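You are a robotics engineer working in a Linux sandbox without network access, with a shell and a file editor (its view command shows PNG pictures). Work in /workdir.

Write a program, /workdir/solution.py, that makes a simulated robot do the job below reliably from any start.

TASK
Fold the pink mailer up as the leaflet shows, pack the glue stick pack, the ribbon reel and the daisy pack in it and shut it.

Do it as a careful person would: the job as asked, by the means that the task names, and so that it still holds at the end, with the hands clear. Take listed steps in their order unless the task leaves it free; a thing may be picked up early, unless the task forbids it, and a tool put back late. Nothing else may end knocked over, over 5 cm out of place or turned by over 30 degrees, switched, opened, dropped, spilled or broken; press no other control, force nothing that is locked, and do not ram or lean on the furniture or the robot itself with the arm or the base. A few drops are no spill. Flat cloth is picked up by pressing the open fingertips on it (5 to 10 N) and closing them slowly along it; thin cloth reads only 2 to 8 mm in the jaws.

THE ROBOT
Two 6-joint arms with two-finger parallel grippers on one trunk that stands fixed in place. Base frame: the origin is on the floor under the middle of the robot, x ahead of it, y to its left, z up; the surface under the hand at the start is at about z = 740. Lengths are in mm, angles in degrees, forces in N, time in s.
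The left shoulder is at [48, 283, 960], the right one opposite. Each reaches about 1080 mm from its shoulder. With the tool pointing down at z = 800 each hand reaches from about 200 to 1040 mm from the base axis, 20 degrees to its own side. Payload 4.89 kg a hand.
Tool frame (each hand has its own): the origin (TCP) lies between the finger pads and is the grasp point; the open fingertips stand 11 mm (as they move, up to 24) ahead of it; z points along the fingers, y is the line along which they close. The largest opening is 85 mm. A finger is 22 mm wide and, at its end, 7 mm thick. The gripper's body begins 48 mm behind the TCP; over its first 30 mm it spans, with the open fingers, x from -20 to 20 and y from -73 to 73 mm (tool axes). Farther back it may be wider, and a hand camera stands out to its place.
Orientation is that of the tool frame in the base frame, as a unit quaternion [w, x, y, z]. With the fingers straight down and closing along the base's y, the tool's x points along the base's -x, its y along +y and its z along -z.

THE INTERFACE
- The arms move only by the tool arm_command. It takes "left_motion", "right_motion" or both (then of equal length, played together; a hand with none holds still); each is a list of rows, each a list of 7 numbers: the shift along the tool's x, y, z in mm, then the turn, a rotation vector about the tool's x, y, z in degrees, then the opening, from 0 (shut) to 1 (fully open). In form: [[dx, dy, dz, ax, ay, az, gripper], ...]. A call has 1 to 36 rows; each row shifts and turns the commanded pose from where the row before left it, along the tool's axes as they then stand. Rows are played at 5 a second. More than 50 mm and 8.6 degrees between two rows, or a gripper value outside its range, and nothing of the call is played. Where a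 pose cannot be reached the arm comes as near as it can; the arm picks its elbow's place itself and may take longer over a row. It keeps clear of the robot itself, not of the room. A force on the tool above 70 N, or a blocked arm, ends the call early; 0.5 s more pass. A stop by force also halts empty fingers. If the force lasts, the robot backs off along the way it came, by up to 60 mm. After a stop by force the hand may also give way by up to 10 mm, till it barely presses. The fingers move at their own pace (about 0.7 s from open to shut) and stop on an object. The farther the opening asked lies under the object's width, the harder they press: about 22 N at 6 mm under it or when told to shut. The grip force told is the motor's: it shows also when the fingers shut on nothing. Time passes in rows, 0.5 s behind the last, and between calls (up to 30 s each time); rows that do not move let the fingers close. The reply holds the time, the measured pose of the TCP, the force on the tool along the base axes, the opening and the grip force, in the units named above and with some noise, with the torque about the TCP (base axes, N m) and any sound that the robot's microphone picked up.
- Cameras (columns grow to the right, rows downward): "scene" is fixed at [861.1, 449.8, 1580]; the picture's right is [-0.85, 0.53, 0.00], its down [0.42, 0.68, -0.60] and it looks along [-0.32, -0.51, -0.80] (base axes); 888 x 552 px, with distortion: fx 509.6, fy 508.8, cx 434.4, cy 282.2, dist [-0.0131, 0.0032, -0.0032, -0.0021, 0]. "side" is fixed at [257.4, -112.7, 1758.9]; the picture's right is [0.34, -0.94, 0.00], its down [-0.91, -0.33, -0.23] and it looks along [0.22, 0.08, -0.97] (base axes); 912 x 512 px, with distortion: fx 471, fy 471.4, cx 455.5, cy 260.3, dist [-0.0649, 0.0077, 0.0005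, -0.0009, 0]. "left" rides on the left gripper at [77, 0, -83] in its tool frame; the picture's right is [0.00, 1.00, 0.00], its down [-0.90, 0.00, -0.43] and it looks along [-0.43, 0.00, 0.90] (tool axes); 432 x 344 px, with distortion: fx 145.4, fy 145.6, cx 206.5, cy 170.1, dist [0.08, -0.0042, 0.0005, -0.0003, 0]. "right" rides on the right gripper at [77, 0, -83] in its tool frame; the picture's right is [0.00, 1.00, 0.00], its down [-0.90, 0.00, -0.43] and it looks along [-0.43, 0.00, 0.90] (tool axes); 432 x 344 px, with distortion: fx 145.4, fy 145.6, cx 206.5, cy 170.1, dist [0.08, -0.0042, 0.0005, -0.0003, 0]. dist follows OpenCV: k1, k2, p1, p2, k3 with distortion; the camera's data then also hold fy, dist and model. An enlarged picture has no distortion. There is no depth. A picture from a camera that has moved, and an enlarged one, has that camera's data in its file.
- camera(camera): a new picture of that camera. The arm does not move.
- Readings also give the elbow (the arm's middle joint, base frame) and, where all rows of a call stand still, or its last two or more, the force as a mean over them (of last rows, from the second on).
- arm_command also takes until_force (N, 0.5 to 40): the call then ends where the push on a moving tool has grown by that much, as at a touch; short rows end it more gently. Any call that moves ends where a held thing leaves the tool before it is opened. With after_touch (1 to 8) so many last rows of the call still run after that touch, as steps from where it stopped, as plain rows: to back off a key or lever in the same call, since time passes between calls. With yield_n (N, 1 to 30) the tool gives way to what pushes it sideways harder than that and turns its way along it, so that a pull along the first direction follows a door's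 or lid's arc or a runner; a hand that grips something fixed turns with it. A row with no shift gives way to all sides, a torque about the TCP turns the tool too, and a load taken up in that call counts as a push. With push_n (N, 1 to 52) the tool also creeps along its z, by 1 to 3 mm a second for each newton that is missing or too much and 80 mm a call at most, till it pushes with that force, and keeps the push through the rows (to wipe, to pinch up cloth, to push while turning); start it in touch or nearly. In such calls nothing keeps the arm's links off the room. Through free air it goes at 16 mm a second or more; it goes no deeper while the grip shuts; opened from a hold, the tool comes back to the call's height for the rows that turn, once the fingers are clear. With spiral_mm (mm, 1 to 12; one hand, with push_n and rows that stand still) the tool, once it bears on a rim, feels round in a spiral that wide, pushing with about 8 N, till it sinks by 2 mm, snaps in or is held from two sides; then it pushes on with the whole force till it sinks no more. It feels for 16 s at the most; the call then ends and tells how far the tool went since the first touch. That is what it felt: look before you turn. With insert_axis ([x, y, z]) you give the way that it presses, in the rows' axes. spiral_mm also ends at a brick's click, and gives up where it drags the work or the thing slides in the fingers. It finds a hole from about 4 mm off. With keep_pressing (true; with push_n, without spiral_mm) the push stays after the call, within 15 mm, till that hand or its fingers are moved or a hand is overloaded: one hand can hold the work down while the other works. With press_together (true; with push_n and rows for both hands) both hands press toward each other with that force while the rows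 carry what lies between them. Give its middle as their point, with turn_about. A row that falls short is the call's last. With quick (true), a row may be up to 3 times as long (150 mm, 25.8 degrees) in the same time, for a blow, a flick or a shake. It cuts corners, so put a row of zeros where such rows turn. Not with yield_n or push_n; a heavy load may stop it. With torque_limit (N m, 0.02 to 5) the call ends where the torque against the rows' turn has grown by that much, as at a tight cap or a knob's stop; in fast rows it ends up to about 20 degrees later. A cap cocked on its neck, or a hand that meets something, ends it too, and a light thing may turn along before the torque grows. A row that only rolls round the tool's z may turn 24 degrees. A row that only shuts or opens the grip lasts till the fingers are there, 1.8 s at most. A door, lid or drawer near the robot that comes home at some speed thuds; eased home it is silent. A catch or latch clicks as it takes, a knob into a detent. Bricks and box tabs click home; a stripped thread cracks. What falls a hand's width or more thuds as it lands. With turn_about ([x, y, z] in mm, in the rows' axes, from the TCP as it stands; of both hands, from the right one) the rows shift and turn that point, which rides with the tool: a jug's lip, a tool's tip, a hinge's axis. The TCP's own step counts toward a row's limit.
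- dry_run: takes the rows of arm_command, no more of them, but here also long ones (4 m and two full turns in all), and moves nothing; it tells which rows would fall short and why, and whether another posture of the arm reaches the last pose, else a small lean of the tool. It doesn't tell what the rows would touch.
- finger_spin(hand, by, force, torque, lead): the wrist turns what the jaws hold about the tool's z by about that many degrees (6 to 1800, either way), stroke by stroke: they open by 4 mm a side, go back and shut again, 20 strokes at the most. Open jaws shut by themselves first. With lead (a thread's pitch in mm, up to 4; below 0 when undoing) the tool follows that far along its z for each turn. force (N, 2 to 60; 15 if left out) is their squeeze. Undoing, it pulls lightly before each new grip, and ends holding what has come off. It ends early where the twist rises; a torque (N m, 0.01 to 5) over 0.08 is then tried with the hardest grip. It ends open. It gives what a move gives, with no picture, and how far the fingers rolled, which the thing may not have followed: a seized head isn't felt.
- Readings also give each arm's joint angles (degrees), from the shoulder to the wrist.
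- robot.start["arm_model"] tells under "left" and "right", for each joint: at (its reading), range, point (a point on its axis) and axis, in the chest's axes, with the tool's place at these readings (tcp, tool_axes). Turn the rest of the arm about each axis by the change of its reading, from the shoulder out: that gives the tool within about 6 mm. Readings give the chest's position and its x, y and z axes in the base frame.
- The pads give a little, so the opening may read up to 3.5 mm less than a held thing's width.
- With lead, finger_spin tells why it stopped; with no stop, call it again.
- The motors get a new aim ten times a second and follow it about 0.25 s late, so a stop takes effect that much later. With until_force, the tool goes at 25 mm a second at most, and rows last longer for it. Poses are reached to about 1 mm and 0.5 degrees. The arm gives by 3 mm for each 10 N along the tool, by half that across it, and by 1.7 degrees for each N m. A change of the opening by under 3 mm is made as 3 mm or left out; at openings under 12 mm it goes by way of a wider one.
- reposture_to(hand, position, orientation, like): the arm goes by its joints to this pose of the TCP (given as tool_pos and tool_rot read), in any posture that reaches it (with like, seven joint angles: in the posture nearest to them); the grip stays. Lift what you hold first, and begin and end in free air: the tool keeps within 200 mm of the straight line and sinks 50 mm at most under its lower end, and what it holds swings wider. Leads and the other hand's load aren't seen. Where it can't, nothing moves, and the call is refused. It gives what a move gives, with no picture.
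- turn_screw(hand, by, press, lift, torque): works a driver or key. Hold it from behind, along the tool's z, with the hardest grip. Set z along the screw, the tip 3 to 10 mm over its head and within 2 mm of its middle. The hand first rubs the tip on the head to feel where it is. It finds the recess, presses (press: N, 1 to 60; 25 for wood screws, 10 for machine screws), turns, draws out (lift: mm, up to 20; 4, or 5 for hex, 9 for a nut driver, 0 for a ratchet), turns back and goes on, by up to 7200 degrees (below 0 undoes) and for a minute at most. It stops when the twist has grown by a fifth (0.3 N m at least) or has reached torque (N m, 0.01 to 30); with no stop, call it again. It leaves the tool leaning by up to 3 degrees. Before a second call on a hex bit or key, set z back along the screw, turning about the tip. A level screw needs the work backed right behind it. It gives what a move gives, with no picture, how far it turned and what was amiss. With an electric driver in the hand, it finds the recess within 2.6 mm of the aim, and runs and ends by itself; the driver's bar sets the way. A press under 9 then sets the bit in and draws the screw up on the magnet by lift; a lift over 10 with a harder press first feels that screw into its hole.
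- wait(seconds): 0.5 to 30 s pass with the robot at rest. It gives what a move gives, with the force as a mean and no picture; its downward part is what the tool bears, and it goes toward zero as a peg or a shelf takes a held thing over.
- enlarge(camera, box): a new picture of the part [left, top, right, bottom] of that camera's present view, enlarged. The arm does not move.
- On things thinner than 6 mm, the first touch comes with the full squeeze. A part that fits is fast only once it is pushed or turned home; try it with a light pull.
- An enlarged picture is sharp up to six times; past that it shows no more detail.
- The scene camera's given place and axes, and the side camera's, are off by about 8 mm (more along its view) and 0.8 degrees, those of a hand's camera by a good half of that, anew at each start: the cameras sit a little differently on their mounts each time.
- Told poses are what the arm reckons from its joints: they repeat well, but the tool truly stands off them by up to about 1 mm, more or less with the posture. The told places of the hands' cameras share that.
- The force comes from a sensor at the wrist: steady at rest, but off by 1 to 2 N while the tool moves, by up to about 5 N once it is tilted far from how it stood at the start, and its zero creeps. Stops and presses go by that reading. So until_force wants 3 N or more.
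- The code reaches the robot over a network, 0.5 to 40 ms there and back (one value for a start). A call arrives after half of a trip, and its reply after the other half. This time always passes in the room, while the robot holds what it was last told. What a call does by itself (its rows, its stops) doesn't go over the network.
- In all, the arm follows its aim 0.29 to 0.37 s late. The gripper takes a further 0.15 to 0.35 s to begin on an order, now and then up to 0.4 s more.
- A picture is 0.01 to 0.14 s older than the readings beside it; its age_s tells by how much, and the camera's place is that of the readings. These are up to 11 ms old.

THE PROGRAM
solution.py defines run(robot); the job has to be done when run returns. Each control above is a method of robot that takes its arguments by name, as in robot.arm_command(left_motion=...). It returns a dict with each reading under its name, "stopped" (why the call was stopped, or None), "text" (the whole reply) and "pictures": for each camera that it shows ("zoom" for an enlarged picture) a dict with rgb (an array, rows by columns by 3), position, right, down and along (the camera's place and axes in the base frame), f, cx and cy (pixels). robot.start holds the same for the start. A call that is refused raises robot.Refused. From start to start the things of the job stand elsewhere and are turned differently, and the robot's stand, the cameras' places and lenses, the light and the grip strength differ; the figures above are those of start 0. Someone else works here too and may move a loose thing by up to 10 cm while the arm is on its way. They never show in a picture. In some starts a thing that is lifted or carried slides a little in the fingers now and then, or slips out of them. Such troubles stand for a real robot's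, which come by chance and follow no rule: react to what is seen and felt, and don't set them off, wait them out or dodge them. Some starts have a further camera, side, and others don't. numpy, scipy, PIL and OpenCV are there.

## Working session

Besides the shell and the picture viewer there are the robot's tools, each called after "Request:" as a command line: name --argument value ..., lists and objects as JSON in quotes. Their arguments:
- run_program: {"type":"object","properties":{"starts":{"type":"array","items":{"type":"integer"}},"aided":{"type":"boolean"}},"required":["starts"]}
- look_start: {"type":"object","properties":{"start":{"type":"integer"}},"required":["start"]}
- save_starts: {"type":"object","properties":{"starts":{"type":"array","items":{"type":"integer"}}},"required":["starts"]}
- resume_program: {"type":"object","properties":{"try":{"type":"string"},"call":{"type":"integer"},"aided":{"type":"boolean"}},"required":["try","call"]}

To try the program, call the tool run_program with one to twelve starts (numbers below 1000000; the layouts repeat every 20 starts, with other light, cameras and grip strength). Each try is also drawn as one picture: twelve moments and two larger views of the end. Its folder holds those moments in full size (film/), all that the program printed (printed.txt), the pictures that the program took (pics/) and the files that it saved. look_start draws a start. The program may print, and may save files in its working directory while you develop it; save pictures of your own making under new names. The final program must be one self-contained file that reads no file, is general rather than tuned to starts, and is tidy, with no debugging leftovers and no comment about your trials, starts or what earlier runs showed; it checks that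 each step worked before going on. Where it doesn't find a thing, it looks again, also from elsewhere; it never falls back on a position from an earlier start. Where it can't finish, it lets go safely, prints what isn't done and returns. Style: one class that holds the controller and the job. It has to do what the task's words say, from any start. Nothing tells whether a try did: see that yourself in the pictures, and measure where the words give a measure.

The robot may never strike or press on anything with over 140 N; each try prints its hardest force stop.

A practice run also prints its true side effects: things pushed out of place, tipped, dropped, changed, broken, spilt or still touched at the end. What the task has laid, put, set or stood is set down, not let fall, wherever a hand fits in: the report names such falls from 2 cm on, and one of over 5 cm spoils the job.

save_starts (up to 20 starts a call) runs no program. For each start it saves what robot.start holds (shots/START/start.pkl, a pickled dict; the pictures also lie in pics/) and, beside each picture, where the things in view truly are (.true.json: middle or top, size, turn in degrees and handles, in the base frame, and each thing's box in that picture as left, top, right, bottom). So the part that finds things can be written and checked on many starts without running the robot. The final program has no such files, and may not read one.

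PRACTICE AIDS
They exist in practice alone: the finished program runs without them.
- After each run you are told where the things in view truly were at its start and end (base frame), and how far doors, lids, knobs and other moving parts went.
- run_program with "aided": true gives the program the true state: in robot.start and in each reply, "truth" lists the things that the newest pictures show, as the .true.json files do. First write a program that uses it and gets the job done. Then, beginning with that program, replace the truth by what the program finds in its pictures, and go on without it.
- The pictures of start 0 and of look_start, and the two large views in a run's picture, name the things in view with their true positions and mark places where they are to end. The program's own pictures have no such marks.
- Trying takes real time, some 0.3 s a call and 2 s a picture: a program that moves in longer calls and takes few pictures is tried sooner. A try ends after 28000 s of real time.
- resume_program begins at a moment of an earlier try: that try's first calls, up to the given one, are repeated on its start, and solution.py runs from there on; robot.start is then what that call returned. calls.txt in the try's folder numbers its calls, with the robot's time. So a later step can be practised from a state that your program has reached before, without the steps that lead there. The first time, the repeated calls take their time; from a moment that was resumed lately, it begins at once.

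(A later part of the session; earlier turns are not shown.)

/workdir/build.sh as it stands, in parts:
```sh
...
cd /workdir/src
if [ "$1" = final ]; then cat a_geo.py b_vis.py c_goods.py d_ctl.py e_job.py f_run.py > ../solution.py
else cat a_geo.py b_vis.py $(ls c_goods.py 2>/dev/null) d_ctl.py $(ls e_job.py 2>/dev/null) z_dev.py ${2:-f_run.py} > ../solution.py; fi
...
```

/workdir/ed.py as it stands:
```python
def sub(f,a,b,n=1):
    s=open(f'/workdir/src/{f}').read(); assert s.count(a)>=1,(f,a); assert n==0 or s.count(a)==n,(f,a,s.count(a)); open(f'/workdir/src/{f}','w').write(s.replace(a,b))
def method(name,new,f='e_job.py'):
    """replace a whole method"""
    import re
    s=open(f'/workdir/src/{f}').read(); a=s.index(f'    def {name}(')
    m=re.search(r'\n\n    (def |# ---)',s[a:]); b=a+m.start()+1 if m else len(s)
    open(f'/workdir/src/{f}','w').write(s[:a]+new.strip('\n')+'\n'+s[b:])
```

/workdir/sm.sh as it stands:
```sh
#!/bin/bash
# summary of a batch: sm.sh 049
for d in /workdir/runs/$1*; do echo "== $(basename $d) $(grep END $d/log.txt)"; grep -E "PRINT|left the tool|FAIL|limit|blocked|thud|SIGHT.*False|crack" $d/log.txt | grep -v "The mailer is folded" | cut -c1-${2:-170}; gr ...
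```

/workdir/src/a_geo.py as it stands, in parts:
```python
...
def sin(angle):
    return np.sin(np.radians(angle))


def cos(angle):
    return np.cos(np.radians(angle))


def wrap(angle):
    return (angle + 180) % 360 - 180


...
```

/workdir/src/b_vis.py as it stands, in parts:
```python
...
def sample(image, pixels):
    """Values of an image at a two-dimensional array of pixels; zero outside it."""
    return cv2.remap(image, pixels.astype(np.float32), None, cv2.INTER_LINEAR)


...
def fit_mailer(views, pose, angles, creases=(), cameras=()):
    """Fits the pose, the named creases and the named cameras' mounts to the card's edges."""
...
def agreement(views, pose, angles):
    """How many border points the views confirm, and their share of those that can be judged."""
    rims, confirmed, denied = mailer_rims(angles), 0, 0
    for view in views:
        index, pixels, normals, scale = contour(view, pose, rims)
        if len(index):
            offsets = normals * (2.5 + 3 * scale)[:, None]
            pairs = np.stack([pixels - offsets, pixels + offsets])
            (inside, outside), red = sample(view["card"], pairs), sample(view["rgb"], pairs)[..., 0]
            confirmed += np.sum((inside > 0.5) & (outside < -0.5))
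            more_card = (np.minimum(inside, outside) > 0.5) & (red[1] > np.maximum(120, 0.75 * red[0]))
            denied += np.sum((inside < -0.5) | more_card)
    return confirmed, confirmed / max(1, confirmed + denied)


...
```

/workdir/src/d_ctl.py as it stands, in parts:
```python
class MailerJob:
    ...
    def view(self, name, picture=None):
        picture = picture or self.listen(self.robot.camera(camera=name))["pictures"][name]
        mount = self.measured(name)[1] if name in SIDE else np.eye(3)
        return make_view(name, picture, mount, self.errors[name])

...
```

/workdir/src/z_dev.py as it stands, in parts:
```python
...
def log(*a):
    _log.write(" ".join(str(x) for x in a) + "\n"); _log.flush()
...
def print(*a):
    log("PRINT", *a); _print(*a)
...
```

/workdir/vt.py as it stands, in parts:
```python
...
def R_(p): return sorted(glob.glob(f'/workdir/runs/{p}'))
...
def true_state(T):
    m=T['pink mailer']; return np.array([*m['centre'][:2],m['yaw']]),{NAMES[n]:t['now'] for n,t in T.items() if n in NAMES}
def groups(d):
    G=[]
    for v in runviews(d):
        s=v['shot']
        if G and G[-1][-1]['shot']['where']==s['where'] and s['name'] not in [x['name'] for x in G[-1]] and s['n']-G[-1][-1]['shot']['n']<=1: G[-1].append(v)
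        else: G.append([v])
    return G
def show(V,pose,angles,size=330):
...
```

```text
truly, at the start (base frame, mm): pink mailer middle [476.0, -42.0, 741.0], turned -75.0 degrees; glue stick pack middle [611.0, 252.0, 748.0], turned -122.0 degrees; pink mailer inside top [480.0, -41.0, 743.0], turned -75.0 degrees; ribbon reel middle [659.0, -212.0, 749.0], turned 132.0 degrees; daisy pack middle [559.0, -357.0, 749.0], turned 24.0 degrees; pink mailer left lid wing middle [616.0, 110.0, 741.0], turned to 0.0 degrees (shut 90.0, open 0.0); pink mailer left back ear middle [528.0, 96.0, 741.0], turned to 0.0 degrees (shut 90.0, open 0.0); pink mailer lid middle [644.0, 3.0, 741.0], turned to -0.0 degrees (shut 90.0, open 0.0); pink mailer right inner wall middle [528.0, -235.0, 741.0], turned to 0.0 degrees (shut 90.0, open 0.0); pink mailer back wall middle [561.0, -19.0, 741.0], turned to -0.0 degrees (shut 90.0, open 0.0); pink mailer tuck flap middle [724.0, 25.0, 741.0], turned to -0.0 degrees (shut 90.0, open 0.0); pink mailer right wall top middle [519.0, -202.0, 741.0], turned to 0.0 degrees (shut 90.0, open 0.0); pink mailer left outer wall middle [442.0, 83.0, 741.0], turned to -0.0 degrees (shut 90.0, open 0.0); pink mailer left wall top middle [433.0, 117.0, 741.0], turned to 0.0 degrees (shut 90.0, open 0.0); pink mailer left inner wall middle [424.0, 150.0, 741.0], turned to 0.0 degrees (shut 90.0, open 0.0); pink mailer right outer wall middle [510.0, -168.0, 741.0], turned to -0.0 degrees (shut 90.0, open 0.0)
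truly, at the end (base frame, mm): pink mailer middle [662.0, -47.0, 741.0], turned -95.0 degrees; glue stick pack middle [661.0, -47.0, 751.0], turned 84.0 degrees; pink mailer inside top [666.0, -47.0, 743.0], turned -95.0 degrees; ribbon reel middle [633.0, -242.0, 749.0], turned 76.0 degrees; daisy pack middle [484.0, -351.0, 749.0], turned 24.0 degrees; pink mailer right wall top middle [654.0, -142.0, 804.0], turned to 93.8 degrees (shut 90.0, open 0.0); pink mailer right outer wall middle [654.0, -145.0, 773.0], turned to 89.6 degrees (shut 90.0, open 0.0); pink mailer right lid wing middle [733.0, -163.0, 854.0], turned to -4.2 degrees (shut 90.0, open 0.0); pink mailer right inner wall middle [654.0, -138.0, 773.0], turned to 85.6 degrees (shut 90.0, open 0.0); pink mailer front wall middle [606.0, -42.0, 773.0], turned to 91.0 degrees (shut 90.0, open 0.0); pink mailer left wall top middle [669.0, 48.0, 805.0], turned to 87.1 degrees (shut 90.0, open 0.0); pink mailer tuck flap middle [747.0, -54.0, 929.0], turned to 55.8 degrees (shut 90.0, open 0.0)
truly, parts that move: pink mailer left lid wing turns from 90 (shut) to 0 (open) degrees: 0 at the start, 0 to 0.2 on the way, 0.1 at the end; pink mailer left back ear turns from 90 (shut) to 0 (open) degrees: 0 at the start, -57.6 to 162.4 on the way, 89.5 at the end; pink mailer lid turns from 90 (shut) to 0 (open) degrees: -0 at the start, -50.9 to 7.1 on the way, -23.5 at the end; pink mailer right inner wall turns from 90 (shut) to 0 (open) degrees: 0 at the start, 0 to 109.4 on the way, 85.6 at the end; pink mailer back wall turns from 90 (shut) to 0 (open) degrees: -0 at the start, -0.2 to 155.8 on the way, 89.8 at the end; pink mailer tuck flap turns from 90 (shut) to 0 (open) degrees: -0 at the start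, -2.3 to 111.4 on the way, 55.8 at the end; pink mailer right wall top turns from 90 (shut) to 0 (open) degrees: 0 at the start, 0 to 99.4 on the way, 93.8 at the end; pink mailer left outer wall turns from 90 (shut) to 0 (open) degrees: -0 at the start, -1.2 to 90.4 on the way, 89.6 at the end
Trouble: the glue stick pack slipped from the fingers
Trouble: the ribbon reel slipped from the fingers
Trouble: the ribbon reel could not be gripped
Trouble: the ribbon reel slipped from the fingers
Stopped: three attempts failed. Not done: packing the ribbon reel, packing the daisy pack, shutting the lid.

start 232: the program ran to its end; ended at 573 s after 311 calls; force stops 0; side effects: none; picture: runs/049_start232/film.png
truly, at the start (base frame, mm): pink mailer middle [567.0, 130.0, 741.0], turned -68.0 degrees; glue stick pack middle [518.0, 485.0, 748.0], turned 77.0 degrees; pink mailer inside top [571.0, 131.0, 743.0], turned -68.0 degrees; ribbon reel middle [567.0, -223.0, 749.0], turned 177.0 degrees; daisy pack middle [537.0, -337.0, 749.0], turned -92.0 degrees; pink mailer left wall top middle [505.0, 283.0, 741.0], turned to 0.0 degrees (shut 90.0, open 0.0); pink mailer left inner wall middle [493.0, 315.0, 741.0], turned to 0.0 degrees (shut 90.0, open 0.0); pink mailer left outer wall middle [518.0, 250.0, 741.0], turned to -0.0 degrees (shut 90.0, open 0.0); pink mailer left back ear middle [603.0, 273.0, 741.0], turned to 0.0 degrees (shut 90.0, open 0.0); pink mailer left lid wing middle [688.0, 297.0, 741.0], turned to 0.0 degrees (shut 90.0, open 0.0); pink mailer left front ear middle [442.0, 209.0, 741.0], turned to -0.0 degrees (shut 90.0, open 0.0); pink mailer back wall middle [649.0, 163.0, 741.0], turned to -0.0 degrees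 (shut 90.0, open 0.0); pink mailer lid middle [729.0, 195.0, 741.0], turned to -0.0 degrees (shut 90.0, open 0.0); pink mailer front wall middle [485.0, 97.0, 741.0], turned to 0.0 degrees (shut 90.0, open 0.0); pink mailer right inner wall middle [641.0, -55.0, 741.0], turned to 0.0 degrees (shut 90.0, open 0.0); pink mailer tuck flap middle [806.0, 226.0, 741.0], turned to -0.0 degrees (shut 90.0, open 0.0)
truly, at the end (base frame, mm): pink mailer left wall top middle [589.0, 99.0, 805.0], turned to 84.6 degrees (shut 90.0, open 0.0); pink mailer right wall top middle [586.0, -91.0, 805.0], turned to 88.1 degrees (shut 90.0, open 0.0); pink mailer left outer wall middle [589.0, 102.0, 773.0], turned to 89.6 degrees (shut 90.0, open 0.0); pink mailer right outer wall middle [586.0, -95.0, 773.0], turned to 89.6 degrees (shut 90.0, open 0.0); pink mailer left inner wall middle [589.0, 95.0, 774.0], turned to 94.7 degrees (shut 90.0, open 0.0); pink mailer left lid wing middle [590.0, 91.0, 779.0], turned to 89.0 degrees (shut 90.0, open 0.0); pink mailer right inner wall middle [586.0, -88.0, 774.0], turned to 91.2 degrees (shut 90.0, open 0.0); pink mailer front wall middle [530.0, 5.0, 773.0], turned to 89.2 degrees (shut 90.0, open 0.0); pink mailer lid middle [588.0, 4.0, 802.0], turned to 91.2 degrees (shut 90.0, open 0.0)
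truly, parts that move: pink mailer left wall top turns from 90 (shut) to 0 (open) degrees: 0 at the start, 0 to 96.2 on the way, 84.6 at the end; pink mailer left inner wall turns from 90 (shut) to 0 (open) degrees: 0 at the start, 0 to 110.9 on the way, 94.7 at the end; pink mailer left outer wall turns from 90 (shut) to 0 (open) degrees: -0 at the start, -0.6 to 90.4 on the way, 89.6 at the end; pink mailer left back ear turns from 90 (shut) to 0 (open) degrees: 0 at the start, -53.5 to 159.9 on the way, 89.5 at the end; pink mailer left lid wing turns from 90 (shut) to 0 (open) degrees: 0 at the start, -0.2 to 97.7 on the way, 89 at the end; pink mailer left front ear turns from 90 (shut) to 0 (open) degrees: -0 at the start, -0 to 162.3 on the way, 89.5 at the end; pink mailer back wall turns from 90 (shut) to 0 (open) degrees: -0 at the start, -0.2 to 154.6 on the way, 91.2 at the end; pink mailer lid turns from 90 (shut) to 0 (open) degrees: -0 at the start, -50.5 to 91.2 on the way, 91.2 at the end
Trouble: the ribbon reel slipped from the fingers
The mailer is folded, packed and shut.

start 233: the program ran to its end; ended at 572 s after 286 calls; force stops 0; side effects: none; picture: runs/049_start233/film.png
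truly, at the start (base frame, mm): pink mailer middle [528.0, 73.0, 741.0], turned -73.0 degrees; glue stick pack middle [628.0, 407.0, 748.0], turned -49.0 degrees; pink mailer inside top [532.0, 74.0, 743.0], turned -73.0 degrees; ribbon reel middle [659.0, -320.0, 749.0], turned -141.0 degrees; daisy pack middle [807.0, -140.0, 749.0], turned 93.0 degrees; pink mailer right inner wall middle [588.0, -117.0, 741.0], turned to 0.0 degrees (shut 90.0, open 0.0); pink mailer right wall top middle [577.0, -84.0, 741.0], turned to 0.0 degrees (shut 90.0, open 0.0); pink mailer left lid wing middle [662.0, 231.0, 741.0], turned to 0.0 degrees (shut 90.0, open 0.0); pink mailer right front ear middle [481.0, -67.0, 741.0], turned to -0.0 degrees (shut 90.0, open 0.0); pink mailer right outer wall middle [567.0, -51.0, 741.0], turned to -0.0 degrees (shut 90.0, open 0.0); pink mailer left back ear middle [575.0, 214.0, 741.0], turned to 0.0 degrees (shut 90.0, open 0.0); pink mailer lid middle [695.0, 125.0, 741.0], turned to -0.0 degrees (shut 90.0, open 0.0); pink mailer right back ear middle [647.0, -15.0, 741.0], turned to 0.0 degrees (shut 90.0, open 0.0); pink mailer tuck flap middle [774.0, 150.0, 741.0], turned to -0.0 degrees (shut 90.0, open 0.0); pink mailer left wall top middle [479.0, 230.0, 741.0], turned to 0.0 degrees (shut 90.0, open 0.0); pink mailer back wall middle [612.0, 99.0, 741.0], turned to -0.0 degrees (shut 90.0, open 0.0)
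truly, at the end (base frame, mm): pink mailer middle [590.0, 5.0, 741.0], turned -89.0 degrees; pink mailer left wall top middle [589.0, 100.0, 805.0], turned to 85.1 degrees (shut 90.0, open 0.0); pink mailer right wall top middle [592.0, -91.0, 805.0], turned to 88.4 degrees (shut 90.0, open 0.0); pink mailer left outer wall middle [588.0, 103.0, 773.0], turned to 89.6 degrees (shut 90.0, open 0.0); pink mailer left inner wall middle [589.0, 96.0, 774.0], turned to 94.2 degrees (shut 90.0, open 0.0); pink mailer left lid wing middle [590.0, 92.0, 779.0], turned to 89.0 degrees (shut 90.0, open 0.0); pink mailer right outer wall middle [592.0, -94.0, 773.0], turned to 89.6 degrees (shut 90.0, open 0.0); pink mailer right inner wall middle [592.0, -87.0, 774.0], turned to 90.9 degrees (shut 90.0, open 0.0); pink mailer right lid wing middle [593.0, -83.0, 779.0], turned to 89.0 degrees (shut 90.0, open 0.0); pink mailer lid middle [591.0, 5.0, 802.0], turned to 91.3 degrees (shut 90.0, open 0.0); pink mailer front wall middle [534.0, 4.0, 773.0], turned to 89.3 degrees (shut 90.0, open 0.0); pink mailer tuck flap middle [537.0, 4.0, 772.0], turned to 88.3 degrees (shut 90.0, open 0.0)
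truly, parts that move: pink mailer right inner wall turns from 90 (shut) to 0 (open) degrees: 0 at the start, 0 to 105.9 on the way, 90.9 at the end; pink mailer right wall top turns from 90 (shut) to 0 (open) degrees: 0 at the start, 0 to 89.5 on the way, 88.4 at the end; pink mailer left lid wing turns from 90 (shut) to 0 (open) degrees: 0 at the start, -0.3 to 97.1 on the way, 89 at the end; pink mailer right front ear turns from 90 (shut) to 0 (open) degrees: -0 at the start, -0 to 164.9 on the way, 89.5 at the end; pink mailer right outer wall turns from 90 (shut) to 0 (open) degrees: -0 at the start, -0.1 to 90.4 on the way, 89.6 at the end; pink mailer left back ear turns from 90 (shut) to 0 (open) degrees: 0 at the start, -53.9 to 157.7 on the way, 89.5 at the end; pink mailer lid turns from 90 (shut) to 0 (open) degrees: -0 at the start, -49.2 to 91.3 on the way, 91.3 at the end; pink mailer right back ear turns from 90 (shut) to 0 (open) degrees: 0 at the start, -53.9 to 161.5 on the way, 89.5 at the end
The mailer is folded, packed and shut.
```

```bash
cd /workdir; ./sm.sh 049 130 | grep -v "LOC shut" | sed 's/     \* //; s/stopped in row//' | grep -v "^==.*zzz" | head -90
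```

```text
== 049_start220 END t 540.9 real 1293
  SIGHT glue stick pack False [683.  313.  146.2] ([681.0, 317.0, 748.0], -34.0)
{' 5 (right hand)': 'the held thing left the tool'}
{' 3 (left hand)': 'the held thing left the tool'}
   low 0.89 536 flatten_tops:1126
== 049_start221 END t 707.6 real 1511
  SIGHT ribbon reel False [ 531.5 -365.     0. ] ([530.0, -367.0, 749.0], 21.0)
{' 1 (right hand)': 'the held thing left the tool'}
PRINT Trouble: something is in the way of the ribbon reel
  SIGHT ribbon reel False [ 484. -363.    0.] ([483.0, -365.0, 749.0], 24.0)
{' 3 (left hand)': 'the held thing left the tool'}
  SIGHT glue stick pack False [509. 499.  72.] ([508.0, 498.0, 748.0], -107.0)
{' 7 (left hand)': 'the held thing left the tool'}
PRINT Trouble: the glue stick pack slipped from the fingers
  SIGHT glue stick pack False [514.  474.   58.5] ([513.0, 473.0, 748.0], -122.0)
{' 27 (left hand)': 'the held thing left the tool'}
PRINT Trouble: the glue stick pack slipped from the fingers
  SIGHT glue stick pack False [565. 291. 126.] ([565.0, 291.0, 748.0], 128.0)
{' 5 (right hand)': 'the held thing left the tool'}
PRINT Trouble: the ribbon reel slipped from the fingers
  SIGHT ribbon reel False [ 580. -201.    0.] ([582.0, -204.0, 749.0], 9.0)
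== 049_start223 END t 577.5 real 1294
  SIGHT ribbon reel False [ 764.5 -288.5    0. ] ([763.0, -290.0, 749.0], 58.0)
  SIGHT glue stick pack False [736.5 248.  141.8] ([737.0, 252.0, 748.0], -38.0)
== 049_start224 END t 579.9 real 1366
{' 5 (left hand)': 'the held thing left the tool'}
== 049_start225 END t 532.7 real 1284
{' 5 (left hand)': 'the held thing left the tool'}
  SIGHT daisy pack False [ 696.  -329.5   54. ] ([696.0, -333.0, 749.0], -126.0)
{' 7 (right hand)': 'the held thing left the tool'}
   low 0.91 598 check_front_grip:929
== 049_start226 END t 328.4 real 790
  SIGHT daisy pack False [ 708.5 -308.     3. ] ([709.0, -311.0, 749.0], 2.0)
  LOC check_front_grip:929 moved FAIL pose [623.7  92.9 178.9] agree 351 0.84 {'back': 89}  box 3,-0,3,0d,t1 2s
PRINT Trouble: the mailer does not look as it should
  LOC check_front_grip:929 moved FAIL pose [620.  90. 180.] agree 356 0.87 {'back': 87}  box 1,1,2,0d,t1 2s
PRINT Trouble: the mailer does not look as it should
  LOC check_front_grip:929 moved FAIL pose [619.7  88.7 179.8] agree 367 0.87 {'back': 89}  box 1,2,3,0d,t1 2s
PRINT Trouble: the mailer does not look as it should
PRINT Stopped: three attempts failed. Not done: the back wall, the first side wall, the second side wall, the walls' tops, the tuc
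   low 0.84 351 check_front_grip:929
   low 0.87 356 check_front_grip:929
   low 0.90 360 check_front_grip:929
   low 0.87 367 check_front_grip:929
== 049_start227 END t 513.5 real 1153
{' 3 (left hand)': 'the held thing left the tool'}
{' 4 (right hand)': 'the held thing left the tool'}
== 049_start228 END t 566.8 real 1354
{' 3 (left hand)': 'the held thing left the tool'}
  SIGHT glue stick pack False [499.5 449.   87.8] ([501.0, 448.0, 748.0], 87.0)
   low 0.89 534 raise_back:980
== 049_start230 END t 530.1 real 1198
  SIGHT daisy pack False [ 702.5 -302.    24. ] ([701.0, -304.0, 749.0], 23.0)
  SIGHT ribbon reel False [ 686. -131.    0.] ([684.0, -134.0, 749.0], -86.0)
  SIGHT ribbon reel False [ 757. -171.    0.] ([756.0, -175.0, 749.0], -77.0)
   low 0.90 522 raise_back:980
   low 0.91 578 flatten_tops:1126
== 049_start231 END t 634.2 real 1337
  SIGHT daisy pack False [ 560.  -354.5   24. ] ([559.0, -357.0, 749.0], 24.0)
  SIGHT glue stick pack False [615.5 253.   58.5] ([611.0, 252.0, 748.0], -122.0)
  SIGHT ribbon reel False [ 659.  -210.5    0. ] ([659.0, -212.0, 749.0], 132.0)
{' 1 (left hand)': 'the held thing left the tool'}
PRINT Trouble: the glue stick pack slipped from the fingers
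{' 8 (right hand)': 'the held thing left the tool'}
PRINT Trouble: the ribbon reel slipped from the fingers
  SIGHT ribbon reel False [ 586. -144.    0.] ([588.0, -143.0, 749.0], 116.0)
  SIGHT ribbon reel False [ 590.5 -154.5    0. ] ([591.0, -157.0, 749.0], 106.0)
  SIGHT ribbon reel False [ 594.  -167.5    0. ] ([594.0, -169.0, 749.0], 95.0)
PRINT Trouble: the ribbon reel could not be gripped
{' 5 (right hand)': 'the held thing left the tool'}
PRINT Trouble: the ribbon reel slipped from the fingers
PRINT Stopped: three attempts failed. Not done: packing the ribbon reel, packing the daisy pack, shutting the lid.
== 049_start232 END t 572.5 real 1324
  SIGHT daisy pack False [ 540.  -336.5   87. ] ([537.0, -337.0, 749.0], -92.0)
{' 5 (right hand)': 'the held thing left the tool'}
{' 1 (right hand)': 'the held thing left the tool'}
  SIGHT glue stick pack False [519.  487.   76.5] ([518.0, 485.0, 748.0], 77.0)
{' 6 (right hand)': 'the held thing left the tool'}
PRINT Trouble: the ribbon reel slipped from the fingers
  SIGHT ribbon reel False [ 618.5 -254.     0. ] ([618.0, -256.0, 749.0], 173.0)
   low 0.90 563 flatten_tops:1126
== 049_start233 END t 572.2 real 1245
  SIGHT daisy pack False [ 809.5 -138.5    3. ] ([807.0, -140.0, 749.0], 93.0)
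```

```bash
cd /workdir && cat > t1.py <<'E'
exec(open('/workdir/vt.py').read())
G=groups(R_('049_start226')[0])
g=[g for g in G if g[0]['shot']['where'].startswith('check_front')][1]
pose,ang=true_state(g[-1]['shot']['truth']); s=g[0]['shot']; print(pose,{k:v for k,v in ang.items() if abs(v)>2},s['pose'],s['angles'])
print(agreement(g,pose,ang),[v['name'] for v in g])
f=fit_mailer(g,s['pose'],s['angles'],('back',)); print(f,agreement(g,*f))
cv2.imwrite('tmp.png',show(g,*f,300))
E
python3 t1.py; grep LOC runs/049_start226/log.txt | cut -c1-160
```

```text
[621.  93. 179.] {'front': 89.9, 'right back ear': -30.5, 'back': 90.0, 'left back ear': -30.5} [623.7  92.9 178.9] {'front': 90, 'back': 89, 'left back ear': -30, 'right back ear': -30}
(np.int64(353), np.float64(0.8567961165048543)) ['scene', 'right', 'left', 'side']
(array([621.7,  92.5, 178.9]), {'front': 90, 'back': np.float64(88.90622915226244), 'left back ear': -30, 'right back ear': -30}) (np.int64(358), np.float64(0.8647342995169082))
  LOC hold_blank:856 moved 0.6 pose [ 709.     9.8 -154.2] agree 661 0.99 {'front': -1}  box -1,1,1,0d 1s
  LOC hold_blank:860 moved 0.3 pose [ 709.2   10.1 -154.2] agree 677 0.99 {'front': -1}  box -1,0,1,0d 1s
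  LOC check_front_grip:929 moved 2.3 pose [621.9  89.3 179.8] agree 518 0.96 {'back': -1}  box 1,0,2,0d 1s
  LOC raise_back:980 moved 5.9 pose [623.7  92.9 178.9] agree 386 0.95 {'front': 47, 'back': 35}  box 2,1,2,0d 1s
  LOC check_front_grip:929 moved FAIL pose [623.7  92.9 178.9] agree 351 0.84 {'back': 89}  box 3,-0,3,0d,t1 2s
  LOC attempt:1276 moved 30.8 pose [620.1  69.9 174.7] agree 848 0.95 {'back': 87, 'front': 49}  box 1,0,2,0d 5s
  LOC check_front_grip:929 moved FAIL pose [620.  90. 180.] agree 356 0.87 {'back': 87}  box 1,1,2,0d,t1 2s
  LOC attempt:1276 moved 31.2 pose [618.   66.3 175.8] agree 843 0.94 {'back': 86, 'front': 49}  box 1,0,1,0d 6s
  LOC check_front_grip:929 moved 1.7 pose [619.7  88.7 179.8] agree 360 0.90 {'back': 85}  box -0,-0,2,0d 1s
  LOC check_front_grip:929 moved FAIL pose [619.7  88.7 179.8] agree 367 0.87 {'back': 89}  box 1,2,3,0d,t1 2s
```

View /workdir/tmp.png

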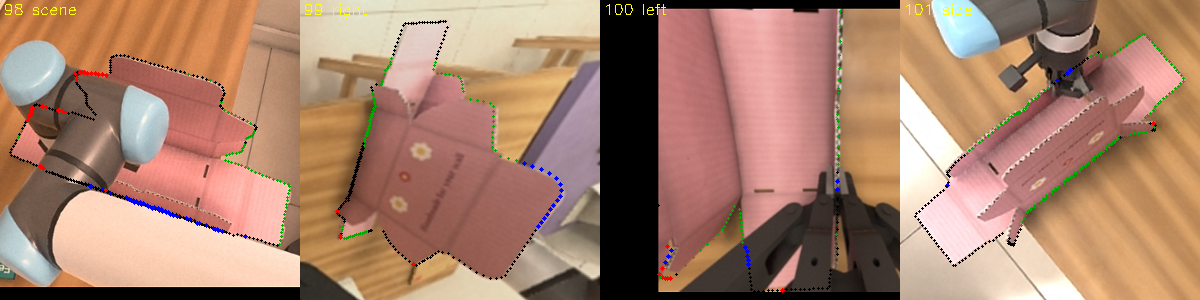

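```bash
cd /workdir && awk '/Trouble: the glue/{f=1} f' runs/049_start231/log.txt | grep -vE "look_around|stand_by|let_go" | sed "s/the force on the tool changed.*/touch/; s/     \* {'stopped in/ */" | cut -c1-125 | sed -n '1,62p'; for r in 221 231 232; do echo $r; grep -B2 -A3 "left the tool" runs/049_start$r/log.txt | grep -E "~|pack:|put_aside:|pick:|set_down:" | cut -c1-70 | tr '\n' ';'; echo; done
```

```text
PRINT Trouble: the glue stick pack slipped from the fingers
  LOC attempt:1276 moved 1.3 pose [602.1  -3.8 -91. ] agree 2158 0.98 {'lid': -23}  box -1,-0,1,-0d 2s
  LOC pack:775 moved 1.3 pose [601.2  -4.7 -90.9] agree 820 0.98 {'lid': -24}  box -2,1,1,-0d 1s
[231] pick:715 |l -286,122,146 w85.1 box -2,1,1,-0d
  SIGHT glue stick pack True [729.5 277.   58.5] ([725.0, 275.0, 748.0], -122.0)
[233] pick:715 |l -284,124,83 w85.1 box -2,1,1,-0d
  SIGHT glue stick pack True [730.5 278.   58.5] ([725.0, 275.0, 748.0], -122.0)
[235] pick:719 |l -285,125,34 w68.4 box -2,1,1,-0d
[236] pick:720 |l -285,125,12 w68.4 box -2,1,1,-0d
[237] pick:722 |l -285,125,7 w45.2 box -2,1,1,-0d
     ~ glue stick pack [727.0, 274.0, 778.0] 0
[238] pick:725 |l -285,125,37 w45.2 box -2,1,1,-0d
     ~ glue stick pack [596.0, 220.0, 778.0] 0
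[239] pack:787 |l -220,-8,36 w45.2 box -2,1,1,-0d
     ~ glue stick pack [600.0, 1.0, 799.0] 0
[240] pack:790 |l -0,-0,58 w45.2 box -2,1,1,-0d
     ~ glue stick pack [600.0, 1.0, 779.0] 0
[241] set_down:738 |l -1,-1,38 w45.2 box -2,1,1,-0d
     ~ glue stick pack [600.0, 1.0, 759.0] 0
[242] set_down:739 |l -0,-1,18 w45.2 box -2,1,1,-0d
[243] set_down:742 |l -0,-1,19 w51.3 box -2,-0,1,-0d
[244] set_down:744 |l -1,-1,109 w51.3 box -2,-0,1,-0d
[245] pack:793 |l -201,-60,176 w36.5 box -2,-0,1,-0d
  LOC pack:775 moved 1.4 pose [599.9  -4.5 -91. ] agree 845 0.98 {'lid': -24}  box -2,1,1,0d 1s
[251] pick:715 |r 314,116,145 w85.1 box -2,1,1,0d
  SIGHT ribbon reel True [ 708.  -317.5    0. ] ([708.0, -320.0, 749.0], 132.0)
[253] pick:715 |r 312,113,82 w85.1 box -2,1,1,0d
  SIGHT ribbon reel True [ 709. -318.    0.] ([708.0, -320.0, 749.0], 132.0)
[255] pick:719 |r 311,115,35 w74.5 box -2,1,1,0d
[256] pick:720 |r 312,115,12 w74.5 box -2,1,1,0d
[257] pick:722 |r 312,115,6 w51.3 box -2,1,1,0d
     ~ ribbon reel [707.0, -318.0, 779.0] 0
[258] pick:725 |r 311,115,36 w51.3 box -2,1,1,0d
     ~ ribbon reel [586.0, -224.0, 779.0] 0
[259] pack:787 |r 220,-8,37 w51.3 box -2,1,1,0d
     ~ ribbon reel [588.0, -143.0, 749.0] 0
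 * row 8 (right hand)': 'the held thing left the tool'}
[260] pack:790 |r 77,-8,88 w42.6 box -2,1,1,0d
[261] pack:790 |r -35,0,55 w42.6 box -2,1,1,0d
PRINT Trouble: the ribbon reel slipped from the fingers
  LOC attempt:1276 moved 1.2 pose [600.8  -3.7 -91. ] agree 2147 0.98 {'lid': -24}  box -1,0,1,0d 2s
  LOC pack:775 moved 1.4 pose [600.   -4.7 -90.9] agree 820 0.98 {'lid': -24}  box -2,1,1,-0d 1s
[280] pick:715 |r 311,114,145 w84.7 box -2,1,1,-0d
[282] sight:676 |r 311,113,295 w84.7 box -2,1,1,-0d
  SIGHT ribbon reel False [ 586. -144.    0.] ([588.0, -143.0, 749.0], 116.0)
[287] pick:715 |r 139,-11,146 w84.7 box -2,1,1,-0d
  SIGHT ribbon reel True [ 587.  -141.5    0. ] ([588.0, -143.0, 749.0], 116.0)
[289] pick:715 |r 138,-11,81 w84.7 box -2,1,1,-0d
  SIGHT ribbon reel True [ 588.  -140.5    0. ] ([588.0, -143.0, 749.0], 116.0)
     ~ glue stick pack [616.0, -12.0, 786.0] 21
[291] pick:719 |r 134,-9,44 F-2,-3,18 e8 w79.0 box 4,16,36,1d,t21 RIW=89 RWT=91
 * row 2 (right hand)': "touch
[292] pick:720 |r 133,-9,44 F0,-1,4 w78.3 box 4,16,36,1d,t21
[293] pick:727 |r 133,-5,52 F-0,3,11 e7 w82.5 box 1,16,24,1d,t13
     ~ glue stick pack [613.0, -8.0, 751.0] 0
[294] pick:728 |r 134,-9,115 w85.1 box 3,12,1,-2d
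[295] pick:715 |r 136,-10,80 w85.1 box 3,12,1,-2d
  SIGHT ribbon reel True [ 587.5 -141.     0. ] ([588.0, -143.0, 749.0], 116.0)
     ~ glue stick pack [626.0, -20.0, 787.0] 22
[297] pick:719 |r 136,-9,40 F-2,-2,9 e5 w78.3 box 12,26,38,-1d,t22 RIW=86 RWT=94
 * row 2 (right hand)': "touch
[298] pick:720 |r 136,-9,41 F-1,-1,3 w78.3 box 12,28,38,-2d,t22
221
     ~ ribbon reel [483.0, -366.0, 749.0] 0;[21] set_down:738 |r 479,-175,25 w50.4 box 0,0,1,0d;[22] set_down:739 |r 479,-175,22 w42.4 box 0,0,1,0d;[23] set_down:739 |r 479,-175,18 w42.4 box 0,0,1,0d;[215] pick:725 |l -500,-86,37 w45.6 box 1,2,1,0d;     ~ glue stick pack [513.0, 473.0, 748.0] 0;[216] pack:787 |l -449,-71,37 w36.0 box 1,2,1,0d;[217] pack:787 |l -221,-8,36 w36.0 box 1,2,1,0d;[243] pick:725 |l -475,-79,36 w45.6 box 1,2,1,0d;     ~ glue stick pack [565.0, 291.0, 748.0] 0;[244] pack:787 |l -261,-20,35 w36.0 box 1,2,1,0d;[245] pack:787 |l -220,-7,35 w36.0 box 1,2,1,0d;[299] pack:787 |r 220,-8,36 w51.2 box 1,2,1,0d;     ~ ribbon reel [582.0, -204.0, 749.0] 0;[300] pack:790 |r 162,-7,89 w42.4 box 1,2,1,0d;[301] pack:790 |r -35,0,55 w42.4 box 1,2,1,0d;
231
[209] pick:722 |l -286,122,8 w45.2 box -2,1,1,-0d;[210] pick:725 |l -286,122,37 w39.9 box -2,1,1,-0d;[211] pack:787 |l -285,122,36 w36.1 box -2,1,1,-0d;[212] pack:787 |l -220,-8,36 w36.1 box -2,1,1,-0d;[259] pack:787 |r 220,-8,37 w51.3 box -2,1,1,0d;     ~ ribbon reel [588.0, -143.0, 749.0] 0;[260] pack:790 |r 77,-8,88 w42.6 box -2,1,1,0d;[261] pack:790 |r -35,0,55 w42.6 box -2,1,1,0d;[363] pack:787 |r 220,-8,37 w51.7 box -2,2,1,-0d;     ~ ribbon reel [633.0, -242.0, 749.0] 0;[364] pack:790 |r 133,-8,87 w42.6 box -2,2,1,-0d;[365] pack:790 |r -35,-0,56 w42.6 box -2,2,1,-0d;
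232
[219] pick:725 |r 336,107,38 w52.0 box 0,1,1,-0d;     ~ ribbon reel [618.0, -256.0, 749.0] 0;[220] pack:787 |r 220,-9,35 w42.5 box 0,1,1,-0d;[221] pack:787 |r 220,-9,35 w42.5 box 0,1,1,-0d;
```

```bash
cd /workdir && python3 - <<'E'
exec(open('/workdir/ed.py').read())
sub('b_vis.py','''            (inside, outside), red = sample(view["card"], pairs), sample(view["rgb"], pairs)[..., 0]
''','''            (inside, outside), colours = sample(view["card"], pairs), np.log(sample(view["rgb"], pairs) + 8)
''')
sub('b_vis.py','''            more_card = (np.minimum(inside, outside) > 0.5) & (red[1] > np.maximum(120, 0.75 * red[0]))
''','''            alike = (np.ptp(colours[0] - colours[1], axis=1) < 0.1) & (colours[..., 0].min(0) > np.log(128))
            more_card = (np.minimum(inside, outside) > 0.5) & alike
''')
E
cat > t2.py <<'E'
exec(open('/workdir/vt.py').read())
rng=np.random.default_rng(0); T=[];W=[]
for d in R_('049*')[int(sys.argv[1])::2]:
    for g in groups(d):
        s=g[0]['shot']
        if len(g)<3 or s['where'].split(':')[0] in('survey','look_around','sight',''): continue
        tp,ta=true_state(g[-1]['shot']['truth']); ang={**s['angles'],**{k:v for k,v in ta.items() if k in('front','back','lid','flap')}}
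        f=fit_mailer(g,tp,ang); a=agreement(g,*f); T.append((round(a[1],2),a[0],s['where'][:9],d[-3:]))
        if rng.random()<.5:
            u=rng.uniform(0,6.28); f=fit_mailer(g,tp+[*(rng.uniform(20,80)*np.array([np.cos(u),np.sin(u)])),rng.uniform(-12,12)],ang); b=agreement(g,*f)
            e=np.linalg.norm(f[0][:2]-tp[:2])+2*abs(wrap(f[0][2]-tp[2]))
            if e>8: W.append((round(b[1],2),round(b[0]/a[0],2),int(e),s['where'][:9]))
f=lambda L:' '.join(str(tuple(x if isinstance(x,str) else float(x) for x in t)).replace("'","").replace(" ","") for t in L)
print(len(T),'true',f(sorted(T)[:6]),min(t[1] for t in T)); print(len(W),'wrong',f(sorted(W)[::-1][:8]))
E
python3 t2.py 0 & python3 t2.py 1; wait
```

```text
91 true (0.91,523.0,raise_bac,230) (0.94,393.0,check_fro,230) (0.94,616.0,check_fro,225) (0.96,443.0,check_fro,225) (0.96,630.0,check_fro,230) (0.96,639.0,crease_fl,230) 356
35 wrong (0.91,0.82,8.0,raise_bac) (0.68,0.56,37.0,flatten_t) (0.67,0.5,16.0,shut:1228) (0.59,0.49,20.0,pack:775) (0.57,0.54,17.0,raise_bac) (0.52,0.38,30.0,crease_fl) (0.49,0.46,53.0,shut:1244) (0.48,0.53,13.0,check_fro)
85 true (0.89,535.0,raise_bac,228) (0.91,362.0,check_fro,226) (0.91,377.0,check_fro,226) (0.92,370.0,check_fro,226) (0.94,366.0,check_fro,226) (0.95,383.0,check_fro,231) 362
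32 wrong (0.68,0.63,8.0,raise_bac) (0.53,0.4,23.0,pack:775) (0.5,0.32,30.0,flatten_t) (0.39,0.38,52.0,crease_fl) (0.38,0.36,66.0,flatten_t) (0.37,0.3,30.0,crease_fl) (0.36,0.39,24.0,raise_bac) (0.35,0.26,37.0,shut:1228)
```

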